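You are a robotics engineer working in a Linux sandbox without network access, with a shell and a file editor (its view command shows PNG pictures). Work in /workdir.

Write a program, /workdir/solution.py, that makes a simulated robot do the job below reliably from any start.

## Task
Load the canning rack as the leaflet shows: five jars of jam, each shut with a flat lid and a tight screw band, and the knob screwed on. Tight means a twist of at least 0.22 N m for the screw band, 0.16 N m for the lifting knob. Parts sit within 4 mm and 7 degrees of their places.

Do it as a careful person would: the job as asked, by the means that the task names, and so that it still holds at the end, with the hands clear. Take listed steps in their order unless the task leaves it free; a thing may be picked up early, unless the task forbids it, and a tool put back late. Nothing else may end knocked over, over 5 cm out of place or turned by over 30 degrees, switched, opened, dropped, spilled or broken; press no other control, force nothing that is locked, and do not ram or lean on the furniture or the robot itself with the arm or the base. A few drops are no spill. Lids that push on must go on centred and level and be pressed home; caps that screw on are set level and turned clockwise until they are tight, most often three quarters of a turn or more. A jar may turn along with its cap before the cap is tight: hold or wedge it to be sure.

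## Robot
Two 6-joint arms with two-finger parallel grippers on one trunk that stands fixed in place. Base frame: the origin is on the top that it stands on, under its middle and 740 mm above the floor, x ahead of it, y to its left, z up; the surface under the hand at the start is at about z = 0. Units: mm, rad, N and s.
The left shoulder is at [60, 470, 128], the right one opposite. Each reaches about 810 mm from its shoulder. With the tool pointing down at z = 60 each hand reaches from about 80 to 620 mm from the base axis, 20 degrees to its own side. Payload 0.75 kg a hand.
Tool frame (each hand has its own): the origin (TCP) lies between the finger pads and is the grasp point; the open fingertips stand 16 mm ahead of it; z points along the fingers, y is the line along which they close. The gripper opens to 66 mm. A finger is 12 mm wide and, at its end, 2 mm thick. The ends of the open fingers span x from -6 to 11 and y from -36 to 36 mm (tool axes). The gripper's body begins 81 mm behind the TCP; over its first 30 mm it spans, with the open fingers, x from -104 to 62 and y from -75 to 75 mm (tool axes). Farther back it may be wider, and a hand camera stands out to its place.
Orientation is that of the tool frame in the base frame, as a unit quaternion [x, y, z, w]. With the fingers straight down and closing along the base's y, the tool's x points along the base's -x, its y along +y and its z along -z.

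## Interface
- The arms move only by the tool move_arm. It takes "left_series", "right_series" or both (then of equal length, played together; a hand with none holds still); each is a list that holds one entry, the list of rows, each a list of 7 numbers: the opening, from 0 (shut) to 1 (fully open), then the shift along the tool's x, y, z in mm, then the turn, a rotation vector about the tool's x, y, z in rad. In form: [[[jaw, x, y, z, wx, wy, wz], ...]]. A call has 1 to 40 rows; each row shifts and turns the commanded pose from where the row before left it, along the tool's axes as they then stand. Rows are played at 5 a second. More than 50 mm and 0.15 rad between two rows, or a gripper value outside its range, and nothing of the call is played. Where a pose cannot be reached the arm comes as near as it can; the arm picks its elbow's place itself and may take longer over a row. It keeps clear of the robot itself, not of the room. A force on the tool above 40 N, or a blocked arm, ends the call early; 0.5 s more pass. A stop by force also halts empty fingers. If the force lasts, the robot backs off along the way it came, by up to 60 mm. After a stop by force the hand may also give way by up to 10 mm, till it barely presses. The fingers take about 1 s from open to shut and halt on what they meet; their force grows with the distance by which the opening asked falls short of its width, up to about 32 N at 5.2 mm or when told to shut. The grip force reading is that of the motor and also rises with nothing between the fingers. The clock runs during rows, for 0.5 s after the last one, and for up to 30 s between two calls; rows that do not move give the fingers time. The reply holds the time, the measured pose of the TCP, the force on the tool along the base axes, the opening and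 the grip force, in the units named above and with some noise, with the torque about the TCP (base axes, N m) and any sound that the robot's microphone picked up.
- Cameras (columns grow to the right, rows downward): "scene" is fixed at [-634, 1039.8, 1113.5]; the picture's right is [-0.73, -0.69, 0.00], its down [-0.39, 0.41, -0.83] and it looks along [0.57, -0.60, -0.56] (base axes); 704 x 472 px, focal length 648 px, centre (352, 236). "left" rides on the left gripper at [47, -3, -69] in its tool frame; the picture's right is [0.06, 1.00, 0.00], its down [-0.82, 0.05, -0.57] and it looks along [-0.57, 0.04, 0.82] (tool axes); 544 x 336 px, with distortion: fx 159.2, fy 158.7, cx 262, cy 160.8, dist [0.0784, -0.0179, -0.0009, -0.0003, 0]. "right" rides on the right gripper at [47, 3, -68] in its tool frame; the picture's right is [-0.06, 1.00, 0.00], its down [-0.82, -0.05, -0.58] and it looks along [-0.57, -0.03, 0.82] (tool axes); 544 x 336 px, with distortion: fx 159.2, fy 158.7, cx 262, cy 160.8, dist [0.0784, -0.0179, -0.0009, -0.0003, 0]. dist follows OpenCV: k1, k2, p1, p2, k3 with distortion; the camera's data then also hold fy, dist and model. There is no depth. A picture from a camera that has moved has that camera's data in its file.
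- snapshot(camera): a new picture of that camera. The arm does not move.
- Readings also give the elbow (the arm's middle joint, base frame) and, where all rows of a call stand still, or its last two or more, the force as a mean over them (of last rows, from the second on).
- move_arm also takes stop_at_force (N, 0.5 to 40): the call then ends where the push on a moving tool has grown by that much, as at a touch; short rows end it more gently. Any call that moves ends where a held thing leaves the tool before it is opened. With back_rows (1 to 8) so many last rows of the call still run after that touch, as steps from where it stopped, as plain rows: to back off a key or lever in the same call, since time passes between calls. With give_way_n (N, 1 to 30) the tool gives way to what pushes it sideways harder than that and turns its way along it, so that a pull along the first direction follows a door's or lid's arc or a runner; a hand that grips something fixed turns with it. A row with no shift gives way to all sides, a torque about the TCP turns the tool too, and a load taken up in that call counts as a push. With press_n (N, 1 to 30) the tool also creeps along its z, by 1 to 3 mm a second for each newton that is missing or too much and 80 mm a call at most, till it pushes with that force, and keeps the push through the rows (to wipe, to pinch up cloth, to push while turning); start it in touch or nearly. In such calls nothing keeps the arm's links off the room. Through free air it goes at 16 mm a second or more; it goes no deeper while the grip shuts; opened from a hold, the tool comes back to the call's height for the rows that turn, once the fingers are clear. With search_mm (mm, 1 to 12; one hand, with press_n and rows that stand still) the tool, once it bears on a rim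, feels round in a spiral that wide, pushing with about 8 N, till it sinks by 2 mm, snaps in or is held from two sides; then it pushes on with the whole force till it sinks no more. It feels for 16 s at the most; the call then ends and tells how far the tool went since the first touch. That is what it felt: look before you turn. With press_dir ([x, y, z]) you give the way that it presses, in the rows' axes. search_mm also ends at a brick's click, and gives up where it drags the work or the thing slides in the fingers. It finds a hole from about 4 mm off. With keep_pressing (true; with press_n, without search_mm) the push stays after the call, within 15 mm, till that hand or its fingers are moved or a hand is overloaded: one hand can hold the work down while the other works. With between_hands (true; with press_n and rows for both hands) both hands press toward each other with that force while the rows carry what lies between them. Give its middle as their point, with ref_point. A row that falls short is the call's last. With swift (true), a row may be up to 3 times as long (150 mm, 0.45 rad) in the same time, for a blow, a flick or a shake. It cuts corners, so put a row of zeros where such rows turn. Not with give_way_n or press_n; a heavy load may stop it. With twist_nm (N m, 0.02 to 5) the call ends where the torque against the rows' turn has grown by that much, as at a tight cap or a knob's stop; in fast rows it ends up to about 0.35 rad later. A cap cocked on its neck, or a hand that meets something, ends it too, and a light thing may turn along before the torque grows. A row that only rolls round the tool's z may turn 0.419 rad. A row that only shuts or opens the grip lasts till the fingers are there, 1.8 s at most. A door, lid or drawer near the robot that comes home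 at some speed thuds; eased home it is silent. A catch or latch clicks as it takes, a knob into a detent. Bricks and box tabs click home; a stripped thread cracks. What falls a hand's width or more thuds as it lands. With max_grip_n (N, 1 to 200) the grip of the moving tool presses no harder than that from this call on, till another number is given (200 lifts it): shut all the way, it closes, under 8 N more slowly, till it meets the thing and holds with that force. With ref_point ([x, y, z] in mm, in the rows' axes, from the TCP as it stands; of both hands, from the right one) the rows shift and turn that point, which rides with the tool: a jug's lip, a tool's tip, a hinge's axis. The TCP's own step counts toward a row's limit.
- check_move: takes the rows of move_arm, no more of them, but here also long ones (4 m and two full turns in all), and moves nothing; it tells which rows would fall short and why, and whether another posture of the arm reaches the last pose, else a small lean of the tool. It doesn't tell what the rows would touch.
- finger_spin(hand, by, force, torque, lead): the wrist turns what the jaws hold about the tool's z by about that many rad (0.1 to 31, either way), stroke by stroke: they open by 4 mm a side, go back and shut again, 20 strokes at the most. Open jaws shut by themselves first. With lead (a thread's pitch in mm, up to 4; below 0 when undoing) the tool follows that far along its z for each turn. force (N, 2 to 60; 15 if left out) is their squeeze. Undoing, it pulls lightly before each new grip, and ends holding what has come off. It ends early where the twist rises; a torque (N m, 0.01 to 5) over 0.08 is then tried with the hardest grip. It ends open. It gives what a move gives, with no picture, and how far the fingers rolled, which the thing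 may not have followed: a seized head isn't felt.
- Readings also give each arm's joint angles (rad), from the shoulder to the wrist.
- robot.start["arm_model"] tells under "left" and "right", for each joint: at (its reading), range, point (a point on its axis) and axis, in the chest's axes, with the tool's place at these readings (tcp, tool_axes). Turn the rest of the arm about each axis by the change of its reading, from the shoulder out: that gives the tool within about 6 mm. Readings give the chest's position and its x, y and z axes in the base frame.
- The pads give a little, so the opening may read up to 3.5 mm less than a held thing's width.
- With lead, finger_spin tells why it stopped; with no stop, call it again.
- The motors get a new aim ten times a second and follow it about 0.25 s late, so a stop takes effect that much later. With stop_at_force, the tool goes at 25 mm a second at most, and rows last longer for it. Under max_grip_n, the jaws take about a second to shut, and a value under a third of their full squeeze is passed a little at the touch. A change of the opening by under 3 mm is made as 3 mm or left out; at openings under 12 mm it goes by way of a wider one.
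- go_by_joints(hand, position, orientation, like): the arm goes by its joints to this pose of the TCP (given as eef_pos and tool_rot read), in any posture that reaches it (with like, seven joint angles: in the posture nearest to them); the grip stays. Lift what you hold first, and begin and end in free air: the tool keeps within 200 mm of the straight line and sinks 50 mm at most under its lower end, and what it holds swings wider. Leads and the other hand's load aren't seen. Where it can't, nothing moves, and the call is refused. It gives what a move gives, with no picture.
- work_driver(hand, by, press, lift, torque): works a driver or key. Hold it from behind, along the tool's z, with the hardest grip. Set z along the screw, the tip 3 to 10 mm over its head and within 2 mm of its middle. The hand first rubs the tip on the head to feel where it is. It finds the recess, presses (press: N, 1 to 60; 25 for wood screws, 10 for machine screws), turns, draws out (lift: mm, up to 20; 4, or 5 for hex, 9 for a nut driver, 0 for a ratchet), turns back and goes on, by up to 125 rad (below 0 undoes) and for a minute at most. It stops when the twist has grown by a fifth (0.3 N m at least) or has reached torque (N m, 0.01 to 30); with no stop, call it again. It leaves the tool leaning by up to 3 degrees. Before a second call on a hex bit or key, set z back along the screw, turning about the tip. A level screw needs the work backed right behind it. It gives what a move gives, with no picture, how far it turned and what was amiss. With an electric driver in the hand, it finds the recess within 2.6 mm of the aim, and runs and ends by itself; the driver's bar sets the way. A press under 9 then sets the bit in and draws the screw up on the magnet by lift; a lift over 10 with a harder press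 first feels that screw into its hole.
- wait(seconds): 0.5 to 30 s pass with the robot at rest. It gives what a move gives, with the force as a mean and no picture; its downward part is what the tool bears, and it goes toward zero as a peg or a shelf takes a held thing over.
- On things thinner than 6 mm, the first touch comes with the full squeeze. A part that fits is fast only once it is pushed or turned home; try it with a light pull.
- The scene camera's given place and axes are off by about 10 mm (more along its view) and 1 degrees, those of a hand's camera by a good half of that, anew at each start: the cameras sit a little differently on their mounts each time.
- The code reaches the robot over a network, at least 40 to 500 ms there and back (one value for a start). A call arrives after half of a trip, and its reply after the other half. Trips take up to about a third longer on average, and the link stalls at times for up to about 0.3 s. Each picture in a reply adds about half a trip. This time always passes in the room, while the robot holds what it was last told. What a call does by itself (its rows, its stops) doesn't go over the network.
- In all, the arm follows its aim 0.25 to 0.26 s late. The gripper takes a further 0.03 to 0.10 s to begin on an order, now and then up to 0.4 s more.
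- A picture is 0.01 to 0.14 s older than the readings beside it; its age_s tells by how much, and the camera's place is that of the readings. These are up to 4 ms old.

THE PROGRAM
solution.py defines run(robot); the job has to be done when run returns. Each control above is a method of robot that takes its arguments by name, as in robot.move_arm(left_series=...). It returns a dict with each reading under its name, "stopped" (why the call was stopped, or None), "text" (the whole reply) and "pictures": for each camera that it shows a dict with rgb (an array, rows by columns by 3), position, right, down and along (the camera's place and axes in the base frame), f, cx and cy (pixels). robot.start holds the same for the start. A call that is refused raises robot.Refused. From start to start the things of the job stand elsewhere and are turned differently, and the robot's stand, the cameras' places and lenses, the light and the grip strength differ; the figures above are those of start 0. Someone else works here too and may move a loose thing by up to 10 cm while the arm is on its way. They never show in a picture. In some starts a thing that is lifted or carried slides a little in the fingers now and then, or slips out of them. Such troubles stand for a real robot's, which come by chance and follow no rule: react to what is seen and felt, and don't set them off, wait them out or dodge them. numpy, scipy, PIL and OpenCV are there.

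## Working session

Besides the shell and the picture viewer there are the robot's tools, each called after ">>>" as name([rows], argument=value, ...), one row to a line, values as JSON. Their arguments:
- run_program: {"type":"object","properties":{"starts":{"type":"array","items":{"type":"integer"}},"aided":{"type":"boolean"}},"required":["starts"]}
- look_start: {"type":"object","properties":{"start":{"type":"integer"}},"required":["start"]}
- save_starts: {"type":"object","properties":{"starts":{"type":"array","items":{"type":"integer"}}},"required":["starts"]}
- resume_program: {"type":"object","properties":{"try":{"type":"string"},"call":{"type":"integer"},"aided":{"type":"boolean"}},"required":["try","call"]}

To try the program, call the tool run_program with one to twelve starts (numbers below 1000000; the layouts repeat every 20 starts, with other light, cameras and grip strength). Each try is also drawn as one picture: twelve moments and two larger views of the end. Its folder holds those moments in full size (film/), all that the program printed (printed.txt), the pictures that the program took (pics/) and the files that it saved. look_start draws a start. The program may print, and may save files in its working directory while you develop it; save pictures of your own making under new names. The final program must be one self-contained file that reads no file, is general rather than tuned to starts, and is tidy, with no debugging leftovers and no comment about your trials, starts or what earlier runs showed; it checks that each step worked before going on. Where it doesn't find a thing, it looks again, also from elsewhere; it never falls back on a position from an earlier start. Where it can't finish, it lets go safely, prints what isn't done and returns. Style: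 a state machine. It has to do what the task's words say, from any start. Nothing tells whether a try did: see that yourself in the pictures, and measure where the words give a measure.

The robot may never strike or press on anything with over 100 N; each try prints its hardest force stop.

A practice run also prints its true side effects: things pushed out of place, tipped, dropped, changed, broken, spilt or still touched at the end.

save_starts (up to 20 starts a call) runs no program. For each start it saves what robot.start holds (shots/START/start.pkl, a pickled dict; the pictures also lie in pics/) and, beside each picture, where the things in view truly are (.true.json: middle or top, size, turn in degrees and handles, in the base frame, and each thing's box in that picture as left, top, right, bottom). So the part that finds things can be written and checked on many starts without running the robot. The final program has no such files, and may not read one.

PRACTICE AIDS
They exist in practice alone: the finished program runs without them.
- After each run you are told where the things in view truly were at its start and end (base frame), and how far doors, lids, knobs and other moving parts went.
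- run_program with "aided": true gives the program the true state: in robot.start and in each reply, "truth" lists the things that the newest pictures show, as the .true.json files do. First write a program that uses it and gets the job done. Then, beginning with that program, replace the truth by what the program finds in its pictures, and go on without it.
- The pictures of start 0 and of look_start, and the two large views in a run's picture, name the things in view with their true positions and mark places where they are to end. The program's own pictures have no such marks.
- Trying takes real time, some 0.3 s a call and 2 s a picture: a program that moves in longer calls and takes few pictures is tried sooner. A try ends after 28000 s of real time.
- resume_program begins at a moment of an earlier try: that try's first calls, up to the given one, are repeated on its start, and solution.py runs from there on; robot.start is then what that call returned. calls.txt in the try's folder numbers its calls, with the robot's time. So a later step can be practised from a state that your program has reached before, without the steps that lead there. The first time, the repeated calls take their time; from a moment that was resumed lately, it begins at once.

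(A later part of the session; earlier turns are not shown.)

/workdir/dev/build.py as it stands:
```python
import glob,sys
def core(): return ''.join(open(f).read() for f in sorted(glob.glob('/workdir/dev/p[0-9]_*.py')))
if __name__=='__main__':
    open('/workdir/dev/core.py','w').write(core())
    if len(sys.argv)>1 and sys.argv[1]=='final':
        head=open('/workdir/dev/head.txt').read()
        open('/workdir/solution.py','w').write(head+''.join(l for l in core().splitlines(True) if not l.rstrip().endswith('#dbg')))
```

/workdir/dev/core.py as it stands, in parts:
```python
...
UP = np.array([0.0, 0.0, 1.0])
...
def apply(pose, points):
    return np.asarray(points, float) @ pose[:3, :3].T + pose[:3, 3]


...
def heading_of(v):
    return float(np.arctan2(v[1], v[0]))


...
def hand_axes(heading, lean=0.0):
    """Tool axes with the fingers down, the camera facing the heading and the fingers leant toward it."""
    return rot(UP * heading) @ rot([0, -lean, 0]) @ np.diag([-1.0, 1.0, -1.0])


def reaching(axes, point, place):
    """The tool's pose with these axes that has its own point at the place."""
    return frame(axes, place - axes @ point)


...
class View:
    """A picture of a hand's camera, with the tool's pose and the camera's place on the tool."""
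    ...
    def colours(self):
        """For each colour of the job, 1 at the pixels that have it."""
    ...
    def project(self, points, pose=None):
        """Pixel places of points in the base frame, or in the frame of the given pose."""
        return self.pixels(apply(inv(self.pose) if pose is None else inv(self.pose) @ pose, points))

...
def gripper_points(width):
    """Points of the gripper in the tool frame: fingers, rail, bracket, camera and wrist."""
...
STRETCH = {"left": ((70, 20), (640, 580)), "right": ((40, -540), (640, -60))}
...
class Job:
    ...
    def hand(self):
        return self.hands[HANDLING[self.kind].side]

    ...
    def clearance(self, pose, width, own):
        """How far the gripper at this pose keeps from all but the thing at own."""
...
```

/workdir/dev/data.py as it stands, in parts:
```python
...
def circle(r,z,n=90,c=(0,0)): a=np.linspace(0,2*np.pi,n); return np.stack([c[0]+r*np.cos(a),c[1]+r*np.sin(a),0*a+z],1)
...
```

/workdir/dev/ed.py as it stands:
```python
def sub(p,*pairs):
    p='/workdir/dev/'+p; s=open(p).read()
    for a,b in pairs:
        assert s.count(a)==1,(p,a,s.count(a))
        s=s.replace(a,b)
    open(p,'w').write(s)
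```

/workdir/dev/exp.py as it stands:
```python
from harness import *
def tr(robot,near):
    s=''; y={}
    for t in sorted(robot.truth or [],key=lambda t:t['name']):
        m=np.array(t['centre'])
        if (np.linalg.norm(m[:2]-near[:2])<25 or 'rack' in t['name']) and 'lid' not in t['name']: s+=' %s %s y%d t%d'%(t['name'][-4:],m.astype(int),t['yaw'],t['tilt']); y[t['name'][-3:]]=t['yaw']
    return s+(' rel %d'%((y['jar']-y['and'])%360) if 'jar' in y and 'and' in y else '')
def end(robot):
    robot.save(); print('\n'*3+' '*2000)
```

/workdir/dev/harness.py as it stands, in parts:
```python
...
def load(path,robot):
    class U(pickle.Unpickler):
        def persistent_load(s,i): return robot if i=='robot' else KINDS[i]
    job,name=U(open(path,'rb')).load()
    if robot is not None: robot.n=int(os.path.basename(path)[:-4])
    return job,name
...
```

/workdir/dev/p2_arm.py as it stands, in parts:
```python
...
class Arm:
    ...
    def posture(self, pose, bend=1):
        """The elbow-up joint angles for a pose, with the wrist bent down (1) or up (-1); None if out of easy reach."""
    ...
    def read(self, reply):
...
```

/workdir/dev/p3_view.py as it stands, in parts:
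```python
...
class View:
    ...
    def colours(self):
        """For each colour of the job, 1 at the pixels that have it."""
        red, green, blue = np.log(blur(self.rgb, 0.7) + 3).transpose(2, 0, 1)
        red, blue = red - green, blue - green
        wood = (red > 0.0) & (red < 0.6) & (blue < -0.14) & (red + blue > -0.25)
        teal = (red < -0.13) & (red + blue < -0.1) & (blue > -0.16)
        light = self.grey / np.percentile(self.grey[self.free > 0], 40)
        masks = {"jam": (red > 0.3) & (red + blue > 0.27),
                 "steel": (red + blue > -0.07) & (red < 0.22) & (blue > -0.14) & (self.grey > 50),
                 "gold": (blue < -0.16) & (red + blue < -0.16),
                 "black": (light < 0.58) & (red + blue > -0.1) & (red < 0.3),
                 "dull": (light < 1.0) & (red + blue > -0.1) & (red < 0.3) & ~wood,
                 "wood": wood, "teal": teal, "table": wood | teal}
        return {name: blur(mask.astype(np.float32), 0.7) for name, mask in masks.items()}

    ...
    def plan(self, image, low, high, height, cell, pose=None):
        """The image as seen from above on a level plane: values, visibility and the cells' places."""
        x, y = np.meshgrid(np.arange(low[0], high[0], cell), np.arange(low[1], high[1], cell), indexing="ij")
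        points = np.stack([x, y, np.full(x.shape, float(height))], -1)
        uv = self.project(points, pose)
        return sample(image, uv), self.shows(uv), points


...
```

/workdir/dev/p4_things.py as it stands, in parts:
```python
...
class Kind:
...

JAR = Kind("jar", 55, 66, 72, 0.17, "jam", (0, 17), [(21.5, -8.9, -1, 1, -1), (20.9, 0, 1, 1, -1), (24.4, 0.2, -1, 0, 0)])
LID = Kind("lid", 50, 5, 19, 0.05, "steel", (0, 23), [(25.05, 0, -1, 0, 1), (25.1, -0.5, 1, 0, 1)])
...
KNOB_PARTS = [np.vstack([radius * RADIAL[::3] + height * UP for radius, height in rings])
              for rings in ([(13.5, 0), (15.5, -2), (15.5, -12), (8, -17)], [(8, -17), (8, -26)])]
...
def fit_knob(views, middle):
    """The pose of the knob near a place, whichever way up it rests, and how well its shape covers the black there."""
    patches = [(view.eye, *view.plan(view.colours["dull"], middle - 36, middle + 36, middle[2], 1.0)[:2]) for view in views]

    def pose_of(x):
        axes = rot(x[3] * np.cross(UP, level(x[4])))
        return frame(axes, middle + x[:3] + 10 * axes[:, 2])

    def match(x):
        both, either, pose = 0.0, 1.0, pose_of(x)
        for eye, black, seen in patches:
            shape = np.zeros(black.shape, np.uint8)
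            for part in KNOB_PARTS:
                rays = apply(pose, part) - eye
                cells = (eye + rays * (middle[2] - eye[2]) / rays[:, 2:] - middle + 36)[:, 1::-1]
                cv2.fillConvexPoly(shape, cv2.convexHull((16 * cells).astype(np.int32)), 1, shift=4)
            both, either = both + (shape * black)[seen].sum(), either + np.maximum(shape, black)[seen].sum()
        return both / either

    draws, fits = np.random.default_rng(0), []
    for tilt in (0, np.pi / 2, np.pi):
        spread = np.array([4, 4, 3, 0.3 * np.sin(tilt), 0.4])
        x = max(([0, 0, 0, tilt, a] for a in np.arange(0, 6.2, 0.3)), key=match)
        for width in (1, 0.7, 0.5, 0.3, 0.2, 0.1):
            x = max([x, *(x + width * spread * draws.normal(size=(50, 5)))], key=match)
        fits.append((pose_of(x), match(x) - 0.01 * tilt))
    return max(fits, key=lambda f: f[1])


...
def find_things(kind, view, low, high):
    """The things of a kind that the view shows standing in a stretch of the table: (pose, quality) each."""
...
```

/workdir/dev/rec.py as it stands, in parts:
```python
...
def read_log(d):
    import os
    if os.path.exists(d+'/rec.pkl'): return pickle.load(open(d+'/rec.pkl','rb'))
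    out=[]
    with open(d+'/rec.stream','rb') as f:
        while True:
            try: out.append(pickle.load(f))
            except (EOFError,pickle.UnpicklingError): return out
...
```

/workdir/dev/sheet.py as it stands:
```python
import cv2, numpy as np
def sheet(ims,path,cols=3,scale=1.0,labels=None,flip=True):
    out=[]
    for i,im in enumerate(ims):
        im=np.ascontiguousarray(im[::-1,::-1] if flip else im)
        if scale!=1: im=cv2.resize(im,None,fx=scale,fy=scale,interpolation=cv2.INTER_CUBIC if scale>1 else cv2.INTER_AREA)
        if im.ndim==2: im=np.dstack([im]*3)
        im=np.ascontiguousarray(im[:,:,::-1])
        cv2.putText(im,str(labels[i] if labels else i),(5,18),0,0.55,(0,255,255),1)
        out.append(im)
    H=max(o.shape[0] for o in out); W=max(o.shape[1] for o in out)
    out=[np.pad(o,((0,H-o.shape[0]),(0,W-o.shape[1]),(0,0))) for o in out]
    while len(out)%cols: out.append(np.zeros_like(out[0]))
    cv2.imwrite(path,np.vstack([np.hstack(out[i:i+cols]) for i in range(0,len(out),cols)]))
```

>>> run_program(starts=[40,67], aided=true)

```text
start 40: the program ran to its end; ended at 734 s after 452 calls; force stops 0; side effects: none; picture: runs/020_start40/film.png
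truly, at the start (base frame, mm): canning rack middle [404.0, -63.0, 50.0], turned -89.0 degrees; canning jar middle [288.0, -244.0, 41.0], turned 36.0 degrees; flat lid middle [291.0, 107.0, 19.0], turned 90.0 degrees; canning jar middle [383.0, -258.0, 41.0], turned 93.0 degrees; flat lid middle [375.0, 107.0, 19.0], turned 90.0 degrees; canning jar middle [492.0, -277.0, 41.0], turned -81.0 degrees; flat lid middle [459.0, 107.0, 19.0], turned 90.0 degrees; canning jar middle [302.0, -349.0, 41.0], turned 93.0 degrees; flat lid middle [291.0, 189.0, 19.0], turned 90.0 degrees; canning jar middle [388.0, -344.0, 41.0], turned 93.0 degrees; flat lid middle [375.0, 189.0, 19.0], turned 90.0 degrees; screw band middle [326.0, 266.0, 16.0], turned 90.0 degrees; screw band middle [510.0, 205.0, 13.0], turned 21.0 degrees; screw band middle [451.0, 306.0, 16.0], turned -166.0 degrees; screw band middle [461.0, 402.0, 13.0], turned -116.0 degrees; screw band middle [304.0, 370.0, 16.0], turned -16.0 degrees
truly, at the end (base frame, mm): canning rack middle [212.0, -37.0, 50.0], turned -113.0 degrees; canning jar middle [257.0, 16.0, 39.0], turned 49.0 degrees; flat lid middle [291.0, 107.0, 19.0], turned 90.0 degrees; canning jar middle [276.0, -65.0, 39.0], turned 170.0 degrees; flat lid middle [375.0, 107.0, 19.0], turned 90.0 degrees; canning jar middle [206.0, -107.0, 39.0], turned -25.0 degrees; flat lid middle [459.0, 107.0, 19.0], turned 90.0 degrees; canning jar middle [176.0, 22.0, 39.0], turned -91.0 degrees; flat lid middle [291.0, 189.0, 19.0], turned 90.0 degrees; canning jar middle [144.0, -53.0, 39.0], turned 141.0 degrees; flat lid middle [375.0, 189.0, 19.0], turned 90.0 degrees; screw band middle [326.0, 266.0, 16.0], turned 90.0 degrees; screw band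 middle [510.0, 205.0, 13.0], turned 21.0 degrees; screw band middle [451.0, 306.0, 16.0], turned -166.0 degrees; screw band middle [461.0, 402.0, 13.0], turned -116.0 degrees; screw band middle [304.0, 370.0, 16.0], turned -16.0 degrees
==================================================================================================================================================================================================================================================================================================================================================================================================================================================================================================================================================================================================================================================================================================================================================================================================================================================================================================================================================================================================================================================================================================================================================================================================================================================================================================================================================================================================================================================================================================================================================================================================================================================================================================================================================================================================================================================================================================================================================================================================================================================================================================================================================================================================================================================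=================================================================================================================================================================================================================================================================================================================================================

start 67: the program ran to its end; ended at 482 s after 290 calls; force stops 0; side effects: none; picture: runs/020_start67/film.png
truly, at the start (base frame, mm): canning rack middle [325.0, -65.0, 50.0], turned -90.0 degrees; canning jar middle [233.0, -224.0, 41.0], turned 124.0 degrees; flat lid middle [238.0, 107.0, 19.0], turned 88.0 degrees; canning jar middle [335.0, -242.0, 41.0], turned 92.0 degrees; flat lid middle [322.0, 104.0, 19.0], turned 88.0 degrees; canning jar middle [446.0, -219.0, 41.0], turned 176.0 degrees; flat lid middle [406.0, 100.0, 19.0], turned 88.0 degrees; canning jar middle [199.0, -365.0, 38.0], turned -142.0 degrees; flat lid middle [242.0, 189.0, 19.0], turned 88.0 degrees; canning jar middle [384.0, -366.0, 41.0], turned 69.0 degrees; flat lid middle [326.0, 186.0, 19.0], turned 88.0 degrees; screw band middle [245.0, 271.0, 16.0], turned 88.0 degrees; screw band middle [329.0, 268.0, 16.0], turned 88.0 degrees; screw band middle [413.0, 279.0, 16.0], turned -151.0 degrees; screw band middle [218.0, 394.0, 12.0], turned -47.0 degrees; screw band middle [337.0, 390.0, 15.0], turned 128.0 degrees
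truly, at the end (base frame, mm): canning rack middle [210.0, -41.0, 50.0], turned -113.0 degrees; canning jar middle [258.0, 11.0, 39.0], turned 136.0 degrees; flat lid middle [238.0, 107.0, 19.0], turned 88.0 degrees; canning jar middle [176.0, 19.0, 39.0], turned 174.0 degrees; flat lid middle [322.0, 104.0, 19.0], turned 88.0 degrees; canning jar middle [275.0, -68.0, 39.0], turned -108.0 degrees; flat lid middle [406.0, 100.0, 19.0], turned 88.0 degrees; canning jar middle [204.0, -110.0, 39.0], turned 86.0 degrees; canning jar middle [142.0, -56.0, 39.0], turned 118.0 degrees; flat lid middle [326.0, 186.0, 19.0], turned 88.0 degrees; screw band middle [245.0, 271.0, 16.0], turned 88.0 degrees; screw band middle [329.0, 268.0, 16.0], turned 88.0 degrees; screw band middle [413.0, 279.0, 16.0], turned -151.0 degrees; screw band middle [218.0, 394.0, 12.0], turned -47.0 degrees; screw band middle [337.0, 390.0, 15.0], turned 128.0 degrees; lifting knob middle [210.0, -41.0, 110.0], turned 10.0 degrees
=================================================================================================================================================================================================================================================================================================================================================================================================================================================================================================================================================================================================================================================================================================================================================================================================================================================================================================================================================================================================================================================================================================================================================================================================================================================================================================================================================================================================================================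==================================================================================================================================================================================================================================================================================================================================================================================================================================================================================================================================================================================================================================================================================================================================================================================================================================================================================================================================================================================================================================================================================================================================================================
```

```bash
cd /workdir; for s in 40 67; do echo == $s; grep -n -m1 "plan jar" runs/020_start$s/printed.txt; awk '/knob/{f=1} f' runs/020_start$s/printed.txt | grep -v "inch\|====" | cut -c1-170 | head -70; done; grep -n -B8 TROUBLE runs/020_start67/printed.txt | head -30 | cut -c1-150
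```

```text
== 40
32:[84] plan jar 1 t=125
[288] find knob  t=425
    guess [ 502. -402.   26.] [0. 0. 1.] 0.0 1.552615333868401
[296] examine_knob knob  t=441
    knob [ 506.79 -413.72   13.82] [ 0.09 -0.99 -0.08] 0.69 3
[302] stand_up knob  t=457
    stand 0 1 [ 283.74 -243.97    7.76] 0.7902591756421966
      down -2.0 [-0.76  0.33 -0.94] [-3.4, -3.9, 7.1]
[318] find knob  t=487
    guess [ 292. -234.   26.] [0. 0. 1.] 0.0 0.793729523714794
[322] examine_knob knob  t=494
    knob [ 285.19 -244.05   19.87] [-0.67 -0.71 -0.24] 0.81 2
[326] stand_up knob  t=503
    stand 0 1 [ 283.74 -243.97    7.76] 0.7902591756421966
      down -2.0 [-0.04 -0.67 -2.06] [-1.1, -0.9, 4.1]
[343] find knob  t=529
    guess [ 292. -236.   26.] [0. 0. 1.] 0.0 0.7894745192783622
[347] examine_knob knob  t=535
    knob [ 284.66 -245.49   18.91] [-0.7  -0.67 -0.24] 0.81 2
[351] stand_up knob  t=544
    stand 0 1 [ 283.74 -243.97    7.76] 0.7902591756421966
      down -2.0 [ 0.17  0.34 -1.49] [-1.8, -1.4, 3.8]
[369] find knob  t=572
    guess [ 296. -242.   26.] [0. 0. 1.] 0.0 0.7679468001177968
[373] examine_knob knob  t=578
    knob [ 289.97 -250.03   19.55] [-0.75 -0.61 -0.28] 0.82 2
[377] stand_up knob  t=587
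    stand 0 1 [ 283.74 -243.97    7.76] 0.7902591756421966
      down -2.0 [ 1.35 -0.03 -2.22] [-1.1, -1.5, 5.6]
[390] find knob  t=608
    guess [ 294. -236.   26.] [0. 0. 1.] 0.0 0.7851845338343688
[394] examine_knob knob  t=614
    knob [ 293.67 -228.74   17.47] [-0.21  0.97 -0.12] 0.75 2
[398] stand_up knob  t=624
    stand 0.9 1 [ 283.74 -243.97    7.76] 0.9902591756421968
stand_up: the right fingers shut to 25 mm on a thing of 32 mm
    TROUBLE
[403] recover knob  t=639
[407] plan knob  t=645
[407] find knob  t=645
    guess [ 292. -236.   26.] [0. 0. 1.] 0.0 0.7894745192783622
[411] examine_knob knob  t=653
    knob [ 296.27 -227.97   19.02] [ 0.12  0.99 -0.11] 0.76 2
[415] stand_up knob  t=662
    stand 0.8 1 [ 283.74 -243.97    7.76] 0.9902591756421968
stand_up: the right fingers shut to 25 mm on a thing of 32 mm
    TROUBLE
[421] recover knob  t=676
[425] plan knob  t=683
[425] find knob  t=683
    guess [ 292. -234.   26.] [0. 0. 1.] 0.0 0.793729523714794
[429] examine_knob knob  t=690
    knob [ 283.19 -234.85   17.64] [-0.93  0.06 -0.37] 0.80 2
[433] stand_up knob  t=700
stand_up: the fallen knob can't be reached
    TROUBLE
[433] recover knob  t=700
[437] plan knob  t=705
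[437] find knob  t=705
    guess [ 290. -234.   26.] [0. 0. 1.] 0.0 1.1980557152315034
[441] examine_knob knob  t=713
    knob [ 283.09 -234.27   17.58] [-0.92  0.05 -0.4 ] 0.79 2
[445] stand_up knob  t=722
stand_up: the fallen knob can't be reached
    TROUBLE
[445] recover knob  t=722
[449] plan knob  t=728
[449] find knob  t=728
[449] give_up knob  t=728
Not done: the knob isn't screwed tight.
[452] end [5, 5, 5, 5, 5] 0
== 67
32:[84] plan jar 1 t=134
[232] find knob  t=387
    guess [ 454. -292.   26.] [0. 0. 1.] 0.0 2.2245411721038053
[234] examine_knob knob  t=397
    knob [ 454.4  -290.34   34.71] [0. 0. 1.] 0.87 3
[240] pick knob  t=416
    near [ 454.6 -290.    33.2] [ 0.   -0.07  1.  ] 0.91 1.00 0.0
    at [ 1.93  0.88 -0.29] [-0.   -0.    0.01]
    held [ 1.  -0.1  0.3] [ 0.01 -0.   -1.  ] 0.98 was [1.5 0.  0.6] [ 0. -0. -1.] 30.2
[250] place knob  t=431
    held [ 1.3 -0.1  0.3] [ 0.04 -0.01 -1.  ] 0.74 was [ 1.  -0.1  0.3] [ 0.01 -0.   -1.  ] 30.2
    rack 52 79 [-0.35  0.83  0.14  0.    0.   -0.  ]
      down -2.0 [0.8  0.95 0.58] [-1.3, -4.5, 6.1]
    thread -1.9785649209341045 [ 1.43  0.18 -1.72] -0.04304799639801891 30.5
[263] plan knob  t=456
[263] screw_knob knob  t=456
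    rack 44 74 [ 1.08  1.24  0.11 -0.    0.   -0.  ]
screw_knob: the right arm can't reach [208. -44. 144.]
    TROUBLE
[264] recover knob  t=456
[266] plan knob  t=459
[266] screw_knob knob  t=459
    rack 46 71 [ 0.23 -0.13 -0.14  0.    0.   -0.  ]
screw_knob: the right arm can't reach [208. -44. 144.]
    TROUBLE
[267] recover knob  t=459
[269] plan knob  t=461
[269] screw_knob knob  t=461
    rack 47 74 [ 0.08  0.1  -0.03  0.    0.    0.  ]
screw_knob: the right arm can't reach [208. -44. 144.]
    TROUBLE
[270] recover knob  t=461
[272] plan knob  t=463
[272] screw_knob knob  t=463
    rack 47 76 [-0.05 -0.22  0.09  0.    0.   -0.  ]
screw_knob: the right arm can't reach [208. -44. 144.]
    TROUBLE
[273] recover knob  t=463
[275] plan knob  t=465
[275] screw_knob knob  t=465
    rack 45 71 [0.08 0.1  0.2  0.   0.   0.  ]
screw_knob: the right arm can't reach [208. -44. 144.]
    TROUBLE
[276] recover knob  t=465
[278] plan knob  t=468
[278] screw_knob knob  t=468
    rack 46 72 [-0.07 -0.12  0.06 -0.    0.   -0.  ]
screw_knob: the right arm can't reach [208. -44. 144.]
    TROUBLE
[279] recover knob  t=468
[281] plan knob  t=470
[281] screw_knob knob  t=470
    rack 46 74 [ 0.03 -0.06  0.08  0.    0.    0.  ]
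screw_knob: the right arm can't reach [208. -44. 144.]
    TROUBLE
[282] recover knob  t=470
[284] plan knob  t=472
[284] screw_knob knob  t=472
    rack 48 74 [0.03 0.1  0.09 0.   0.   0.  ]
screw_knob: the right arm can't reach [208. -44. 144.]
    TROUBLE
[285] recover knob  t=472
[287] plan knob  t=474
[287] give_up knob  t=474
Not done: the knob isn't screwed tight.
[290] end [5, 5, 5, 5, 5] 3
93-      down -2.0 [0.76 1.64 0.38] [-0.1, -4.1, 4.4]
94-[163] inspect jar 3 t=258
95-    placed [139.8 -58.7  71.9] [-0.09  0.68 -0.06  0.01  0.01] 0.88 1.00 jam 0.731
96-[164] plan jar 3 t=258
97-[164] find jar 4 t=258
98-    guess [ 186.86 -366.81   71.84] [-0.25 -0.03  0.97] -0.4 0.6833437595419624
99-    guess [ 192.8  -368.69   73.23] [ 0.54 -0.22  0.81] 0.24 1.2521572200598157
100-find: no loose jar is to be seen within reach
101:    TROUBLE
102-[182] recover jar 4 t=299
103-[184] plan jar 4 t=302
104-[184] find jar 4 t=302
105-    guess [ 186.36 -366.5    72.08] [-0.26 -0.03  0.97] -0.4 0.6867616532193672
106-find: no loose jar is to be seen within reach
107:    TROUBLE
--
149-      inch [ 0.44 -1.81 -1.52]
150-      inch [-0.45 -0.76 -0.68]
151-      down -2.0 [0.8  0.95 0.58] [-1.3, -4.5, 6.1]
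152-    thread -1.9785649209341045 [ 1.43  0.18 -1.72] -0.04304799639801891 30.5
153-[263] plan knob  t=456
154-[263] screw_knob knob  t=456
155-    rack 44 74 [ 1.08  1.24  0.11 -0.    0.   -0.  ]
156-screw_knob: the right arm can't reach [208. -44. 144.]
157:    TROUBLE
158-[264] recover knob  t=456
159-[266] plan knob  t=459
160-[266] screw_knob knob  t=459
161-    rack 46 71 [ 0.23 -0.13 -0.14  0.    0.   -0.  ]
162-screw_knob: the right arm can't reach [208. -44. 144.]
```

```bash
cd /workdir; cat > dev/pics.py <<'E'
"""pics.py dir from to [cols] [scale]: sheet of the snapshots"""
import sys; sys.path.insert(0,'/workdir/dev')
from rec import *; from sheet import sheet
d=sys.argv[1]; R=[tuple(map(int,r.split('-'))) for r in sys.argv[2].split(',')]; ims=[];lab=[]
for n,k,r in read_log('/workdir/runs/'+d)[1:]:
    if n=='snapshot' and any(a<=k['n']<=b for a,b in R): ims.append(r['pictures'][k['camera']]['rgb']); lab.append('%d %s'%(k['n'],k['tag']))
sheet(ims,'/workdir/v/a.png',int(sys.argv[3]) if len(sys.argv)>3 else 3,float(sys.argv[4]) if len(sys.argv)>4 else 1.0,labels=lab)
E
python3 dev/pics.py 020_start40 296-326,394-412 3 0.9; cp v/a.png v/b.png; python3 dev/pics.py 020_start67 164-175 3 0.8; sed -n 107,125p runs/020_start67/printed.txt | cut -c1-150
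```

```text
    TROUBLE
[200] recover jar 4 t=336
[202] plan jar 4 t=338
[202] find jar 4 t=338
    guess [ 186.4  -366.5    72.16] [-0.25 -0.03  0.97] -0.4 0.6865896683469082
[206] pick jar 4 t=347
    near [ 186.3 -366.9   69.5] [-0.27 -0.    0.96] 0.88 0.92 -0.32
      inch [-0.19 -0.63 -0.61]
      inch [-0.37 -0.28 -1.09]
      inch [ 0.49 -1.19  0.31]
      inch [-0.2   0.93  0.06]
    at [ 0.13 -0.31  0.2 ] [ 0.   -0.01  0.01]
    held [ 12.4  -0.1 -12.6] [ 0.3   0.01 -0.95] 0.79 was [ 11.7   0.  -13.1] [ 0.31 -0.   -0.95] 54.0
[218] place jar 4 t=363
    held [ 12.3  -0.  -12.7] [ 0.3   0.02 -0.95] 0.66 was [ 12.4  -0.1 -12.6] [ 0.3   0.01 -0.95] 54.0
    rack 22 31 [-1.46 -1.87 -0.18  0.    0.   -0.  ]
      inch [-0.67  0.25  0.07]
      inch [-0.42 -0.84 -0.95]
      inch [0.44 0.31 0.41]
```

View /workdir/v/b.png

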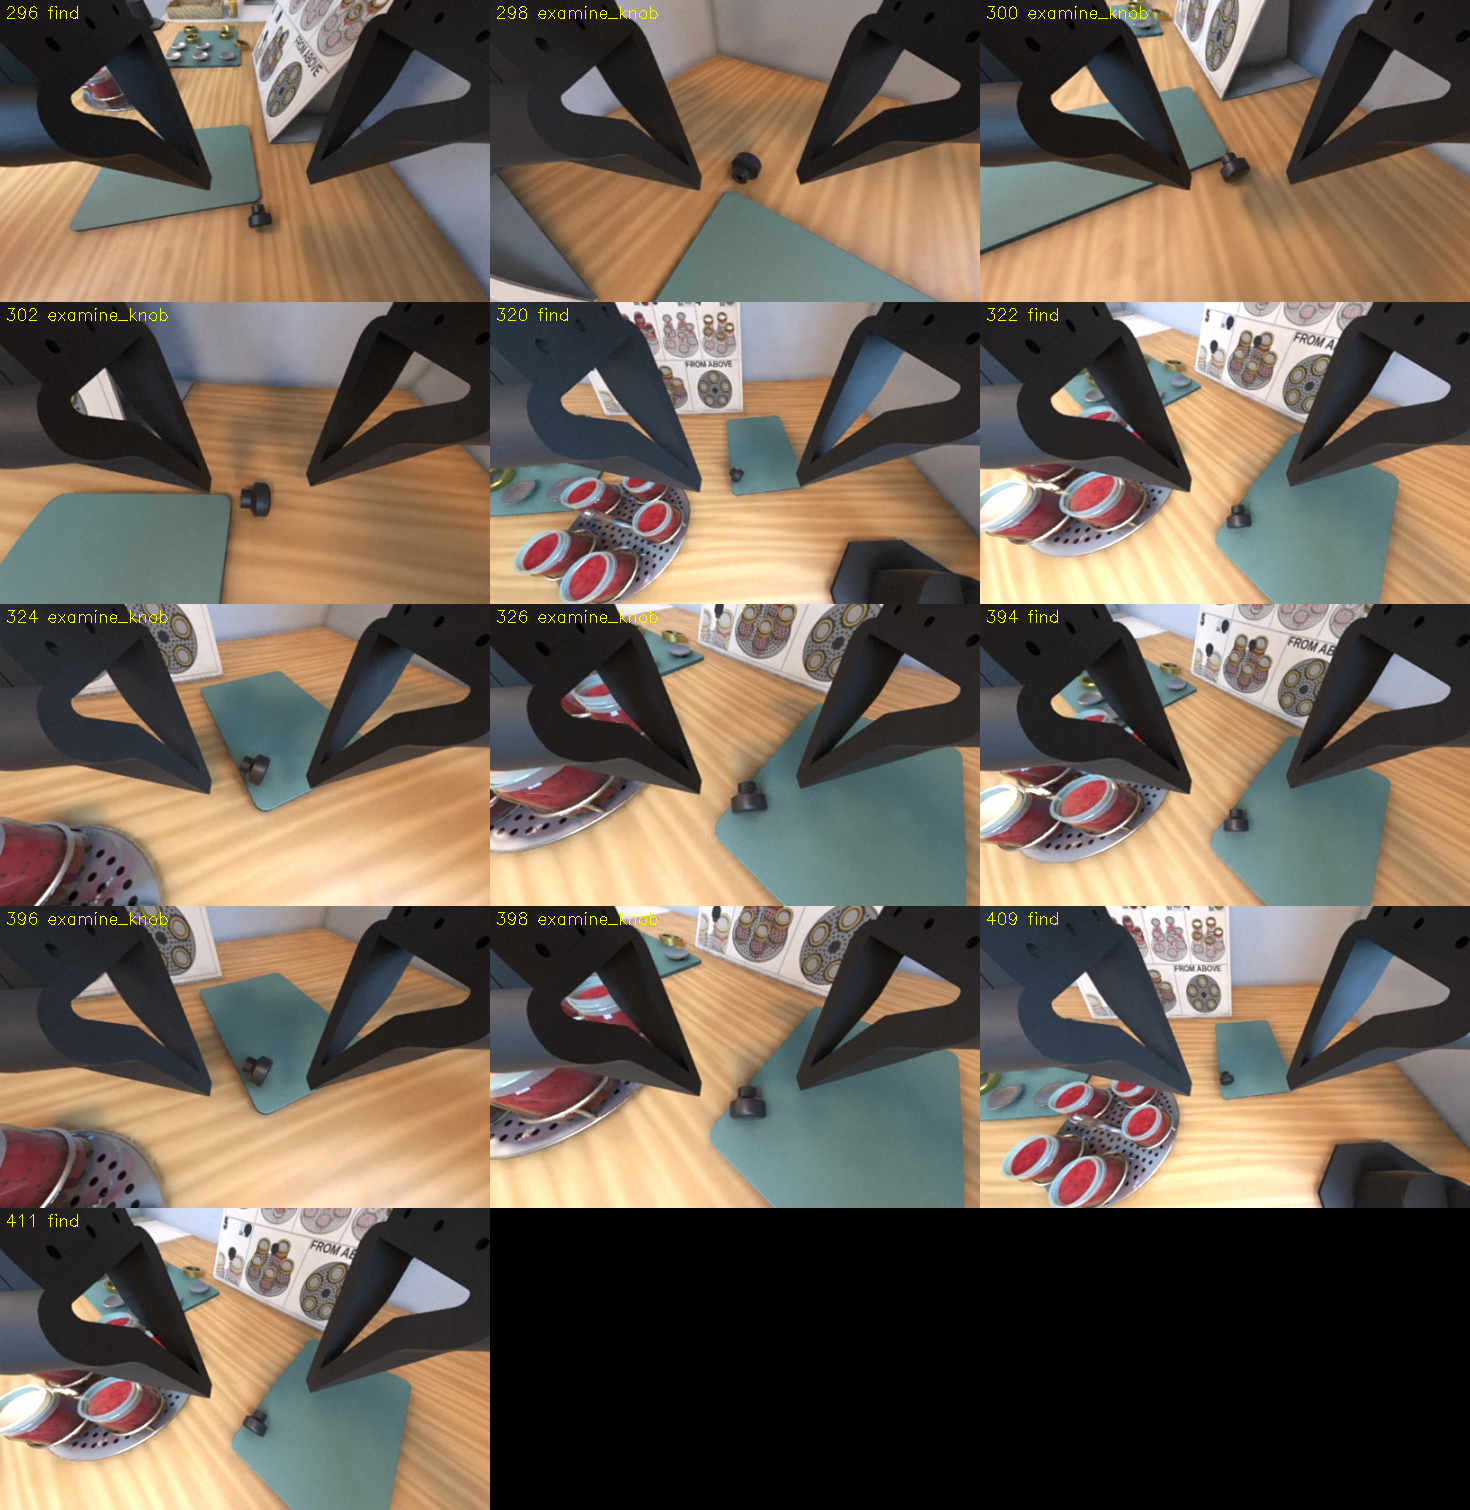

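View /workdir/v/a.png

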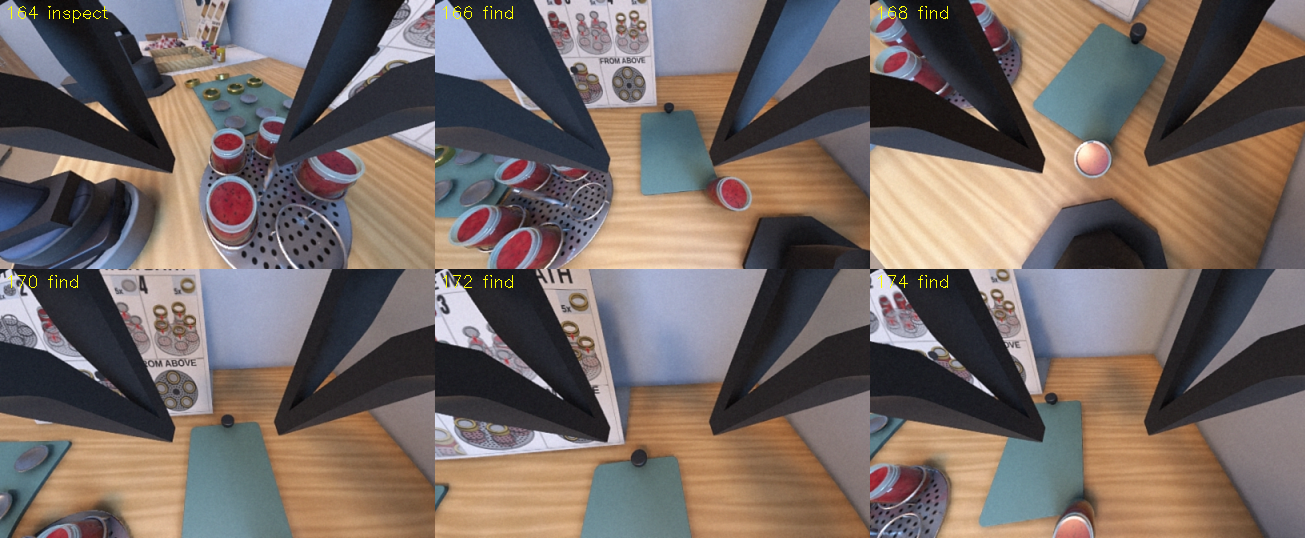

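```bash
cd /workdir; cat > dev/replay.py <<'E'
from exp import *
from rec import read_log
from sheet import sheet
import glob
def views(d,pred):
    """calibrated views of a run: (n, tag, View)"""
    d='/workdir/runs/'+d; job,_=load(sorted(glob.glob(d+'/ck/*.pkl'),key=lambda f:int(f.split('/')[-1][:-4]))[-1],None); out=[]
    for name,k,r in read_log(d)[1:]:
        if name=='snapshot':
            if pred(k):
                h=job.hands[k['camera']]; v=View(r['pictures'][h.side],h.pose,h.mount,h.width); v.raw=r['pictures'][h.side]['rgb']; v.n=k['n']; v.tag=k['tag']; v.truth=r.get('truth'); v.side=h.side; out.append(v)
        elif 'time' in r:
            for h in job.hands.values(): h.read(r)
    return job,out
def crop(v,centre,half,zoom,lines=(),gamma=.8,image=None):
    c=np.round(v.project(np.array(centre,float))).astype(int); M=np.array([[zoom,0,zoom*(half-c[0])+zoom/2-.5],[0,zoom,zoom*(half-c[1])+zoom/2-.5]],float)
    src=(255*(v.raw/255.)**gamma).astype('u1') if image is None else np.dstack([(255*image).astype('u1')]*3)
    im=cv2.warpAffine(src,M,(int(2*half*zoom),)*2,flags=cv2.INTER_CUBIC)
    for k,uv in enumerate(lines):
        for p in (uv@M[:,:2].T+M[:,2]).round().astype(int): cv2.circle(im,tuple(int(t) for t in p),1,[(0,255,0),(0,255,255),(255,255,0),(255,0,255),(80,80,255),(255,255,255)][k%6],-1)
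    return im
E
cat > dev/t1.py <<'E'
from replay import *
job,V=views('020_start40',lambda k:k['n'] in(298,300,302,324,326))
ims=[]
for v in V:
    c=np.array([506,-410,16.]) if v.n<310 else np.array([286,-243,24.])
    ims+=[crop(v,c,32,3.5),crop(v,c,32,3.5,image=v.colours['black']),crop(v,c,32,3.5,image=v.colours['dull']),crop(v,c,32,3.5,image=1-v.colours['table'])]
    u=v.project(c).astype(int); print(v.n,v.raw[u[1],u[0]-28:u[0]+29:7].tolist(),np.percentile(v.grey[v.free>0],40))
job,V=views('020_start67',lambda k:k['n'] in(168,))
v=V[0]; c=np.array([186,-366,66.]); ims+=[crop(v,c,32,3.5),crop(v,c,32,3.5,image=v.colours['jam'])]
u=v.project(c).astype(int); print(v.raw[u[1],u[0]-32:u[0]+33:4].tolist())
sheet(ims,'/workdir/v/a.png',8)
E
python3 dev/t1.py
```

```text
298 [[184, 134, 91], [182, 133, 90], [125, 95, 68], [50, 48, 52], [41, 38, 37], [34, 31, 29], [36, 29, 25], [118, 87, 59], [152, 107, 68]] 119.34005
300 [[163, 122, 85], [129, 103, 77], [94, 78, 57], [50, 41, 30], [40, 33, 29], [66, 72, 82], [55, 50, 51], [161, 114, 77], [162, 115, 77]] 119.19811
302 [[189, 138, 95], [175, 127, 87], [164, 119, 82], [62, 49, 41], [55, 53, 59], [60, 60, 62], [37, 35, 36], [79, 83, 94], [131, 97, 67]] 115.36093
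324 [[80, 113, 121], [85, 117, 121], [98, 127, 129], [87, 116, 118], [95, 107, 123], [96, 85, 78], [58, 52, 50], [43, 36, 30], [85, 72, 58]] 144.25865
326 [[100, 127, 127], [86, 114, 119], [46, 56, 60], [47, 54, 60], [50, 61, 71], [64, 76, 90], [64, 65, 68], [92, 92, 86], [187, 152, 119]] 121.26358
[[147, 109, 82], [127, 98, 76], [126, 127, 129], [156, 109, 124], [193, 117, 128], [197, 125, 125], [209, 138, 130], [232, 161, 146], [242, 172, 152], [253, 197, 171], [253, 206, 177], [255, 214, 182], [255, 208, 179], [203, 181, 182], [187, 150, 121], [193, 155, 123], [200, 162, 126]]
```

View /workdir/v/a.png

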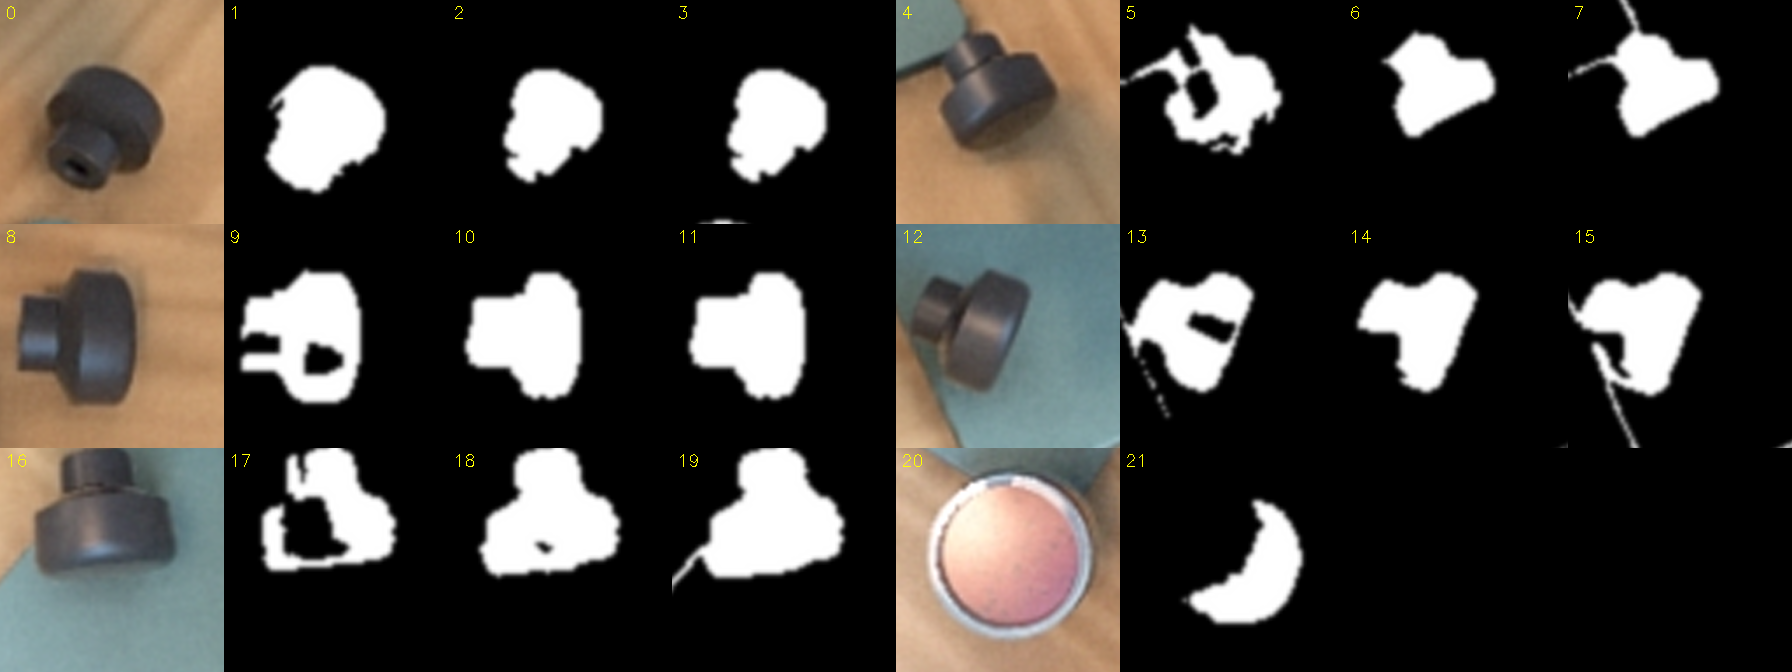

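```bash
cd /workdir; python3 - <<'E'
import sys; sys.path.insert(0,'/workdir/dev')
from ed import sub
sub('p3_view.py',
("""        masks = {"jam": (red > 0.3) & (red + blue > 0.27),
""","""        jam = (red > 0.3) & (red + blue > 0.27)
        black = (light < 0.58) & (red + blue > -0.1) & (red < 0.3)
        masks = {"jam": jam, "glossy jam": jam | ((light > 1.25) & (red > 0.12) & (red + blue > 0.0)),
"""),
("""                 "black": (light < 0.58) & (red + blue > -0.1) & (red < 0.3),
                 "dull": (light < 1.0) & (red + blue > -0.1) & (red < 0.3) & ~wood,
""","""                 "black": black, "glossy black": black | ((light < 1.0) & ~wood & ~teal & (red < 0.3)),
"""))
sub('p4_things.py',
('0.17, "jam", (0, 17)','0.17, "glossy jam", (0, 17)'),
("""    patches = [(view.eye, *view.plan(view.colours["dull"], middle - 36, middle + 36, middle[2], 1.0)[:2]) for view in views]
""","""    blacks = [cv2.morphologyEx(view.colours["glossy black"], cv2.MORPH_OPEN, np.ones((4, 4))[:3, :3]) for view in views]
    patches = [(view.eye, *view.plan(black, middle - 36, middle + 36, middle[2], 1.0)[:2]) for view, black in zip(views, blacks)]
""".replace("np.ones((4, 4))[:3, :3]","np.ones((3, 3))")),
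("""    for tilt in (0, np.pi / 2, np.pi):
        spread = np.array([4, 4, 3, 0.3 * np.sin(tilt), 0.4])
        x = max(([0, 0, 0, tilt, a] for a in np.arange(0, 6.2, 0.3)), key=match)
        for width in (1, 0.7, 0.5, 0.3, 0.2, 0.1):
            x = max([x, *(x + width * spread * draws.normal(size=(50, 5)))], key=match)
        fits.append((pose_of(x), match(x) - 0.01 * tilt))
""","""    for tilt, way in [(0, 0), (np.pi, 0)] + [(np.pi / 2, a) for a in np.arange(0, 6, np.pi / 3)]:
        x, spread = np.array([0, 0, 0, tilt, way]), np.array([5, 5, 4, 0.2 * np.sin(tilt), 0.4])
        for width in np.geomspace(1, 0.1, 4 * len(views)):
            x = max([x, *(x + width * spread * draws.normal(size=(30, 5)))], key=match)
        fits.append((pose_of(x), match(x) - 0.01 * tilt))
"""))
E
python3 dev/build.py; cat > dev/t1.py <<'E'
from replay import *
job,V=views('020_start40',lambda k:k['tag']=='examine_knob'); j2,V2=views('020_start67',lambda k:k['tag']=='examine_knob')
ims=[]
G=[V[:3]]+[V[i:i+2] for i in range(3,len(V),2)]+[V2]
for g in G:
    c=np.array([502,-402,19.]) if g is G[0] else np.array([454,-292,19.]) if g is V2 else np.array([292,-235,19.])
    t=time.time(); pose,q=fit_knob(g,c); print(g[0].n,apply(pose,-13*UP),pose[:3,2],'%.2f %.1fs'%(q,time.time()-t),[(t['centre'],t['tilt']) for v in g for t in v.truth if 'knob' in t['name']][:1])
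    ims+=[crop(v,apply(pose,-10*UP),30,3.5,[v.project(p,pose) for p in KNOB_PARTS]) for v in g]
job,V=views('020_start67',lambda k:k['n'] in(168,174))
for v in V: c=np.array([186,-366,66.]); ims+=[crop(v,c,32,3.3,image=v.colours['glossy jam'])]; print([(p[:3,3],p[:3,2],q) for p,q in find_things(JAR,v,*STRETCH['right'])])
sheet(ims,'/workdir/v/a.png',8)
# why the leaning grasp was turned down
for ck in (302,326):
  job,_=load('/workdir/runs/020_start40/ck/%d.pkl'%ck,None); job.taken; hand=job.right; knob=job.thing; way=heading_of(knob[:3,2]); head=apply(knob,-7*UP)
  for lean in (0.8,0.68):
    for side in (1,-1):
        pose = reaching(hand_axes(way + np.pi * (side > 0), side * lean), [2.6, 0, 10], head); p=apply(pose,gripper_points(66))
        print(ck,lean,side,hand.posture(pose),job.clearance(pose,66,knob),p[:,2].min())
E
python3 dev/t1.py
```

```text
298 [ 505.23 -400.63   15.8 ] [ 0.13 -0.99 -0.08] 0.80 0.6s [([510.0, -401.0, 16.0], 98)]
324 [ 294.67 -234.02   20.83] [-0.63 -0.74 -0.23] 0.81 0.3s [([296.0, -234.0, 24.0], 98)]
349 [ 294.19 -236.     21.57] [-0.65 -0.69 -0.3 ] 0.80 0.3s [([296.0, -236.0, 24.0], 98)]
375 [ 298.82 -241.37   24.14] [-0.78 -0.61 -0.16] 0.81 0.3s [([302.0, -242.0, 24.0], 98)]
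396 [ 295.13 -236.96   22.2 ] [-0.71 -0.69 -0.11] 0.78 0.3s [([298.0, -237.0, 24.0], 98)]
413 [ 295.43 -236.62   22.15] [-0.95 -0.24 -0.18] 0.77 0.3s [([298.0, -237.0, 24.0], 98)]
431 [ 292.28 -236.65   21.29] [0.38 0.91 0.16] 0.77 0.3s [([297.0, -234.0, 24.0], 98)]
443 [ 294.62 -234.28   21.97] [-0.99  0.06 -0.12] 0.78 0.3s [([297.0, -234.0, 24.0], 98)]
236 [ 454.77 -290.29   20.96] [0. 0. 1.] 0.80 0.6s []
[(array([ 186.49, -366.79,   71.28]), array([-0.22,  0.  ,  0.97]), 0.9587628865979382)]
[(array([ 192.81, -368.67,   73.18]), array([ 0.54, -0.22,  0.81]), 0.8387096774193549), (array([270.81, -78.65,  76.53]), array([ 0.03, -0.01,  1.  ]), 0.7111111111111111)]
302 0.8 1 [-0.18  0.62  1.57  0.79  1.32 -2.2 ] -10.816824615421638 6.659855488530351
302 0.8 -1 [-0.19  0.63  1.56  0.79  1.32  0.93] -14.756083016436378 6.659855488530351
302 0.68 1 [-0.14  0.58  1.58  0.7   1.25 -2.13] -6.582596898119732 6.608618459824946
302 0.68 -1 [-0.15  0.59  1.58  0.7   1.25  1.  ] -10.209301137056514 6.608618459824944
326 0.8 1 None -19.47773330974764 13.86325861069146
326 0.8 -1 None -20.92593134485074 13.863258610691457
326 0.68 1 [ 0.77 -0.11  2.65  2.75  0.08 -2.79] -16.905114941118583 13.812021581986048
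326 0.68 -1 [ 0.77 -0.11  2.67  2.83  0.1   0.27] -20.503686567573475 13.812021581986048
```

View /workdir/v/a.png

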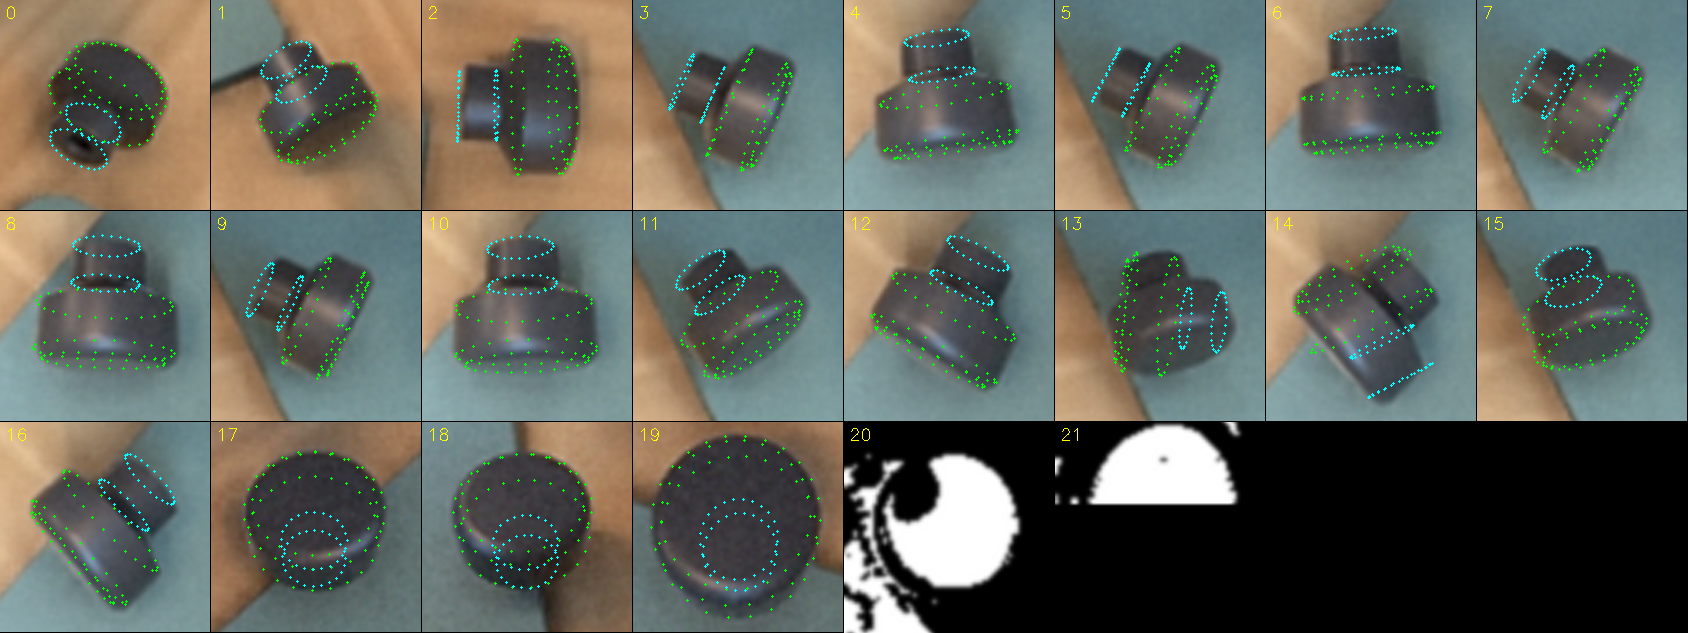

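```bash
cd /workdir; cat > dev/t2.py <<'E'
from replay import *
job,V=views('020_start40',lambda k:k['tag']=='examine_knob'); ims=[]
G=[V[:3]]+[V[i:i+2] for i in range(3,len(V),2)]
for g in (G[0],G[1],G[6]):
    middle=np.array([502,-402,19.]) if g is G[0] else np.array([292,-235,19.])
    pose,q=fit_knob(g,middle)
    for view in g:
        black,seen,_=view.plan(cv2.morphologyEx(view.colours["glossy black"], cv2.MORPH_OPEN, np.ones((3, 3))), middle - 36, middle + 36, middle[2], 1.0); eye=view.eye
        shape = np.zeros(black.shape, np.uint8)
        for part in KNOB_PARTS:
            rays = apply(pose, part) - eye
            cells = (eye + rays * (middle[2] - eye[2]) / rays[:, 2:] - middle + 36)[:, 1::-1]
            cv2.fillConvexPoly(shape, cv2.convexHull((16 * cells).astype(np.int32)), 1, shift=4)
        ims.append(cv2.resize((np.dstack([black,shape,~seen])*255).astype('u1'),None,fx=3,fy=3,interpolation=0))
sheet(ims,'/workdir/v/a.png',7)
E
python3 dev/t2.py
```

```text
(no output)
```

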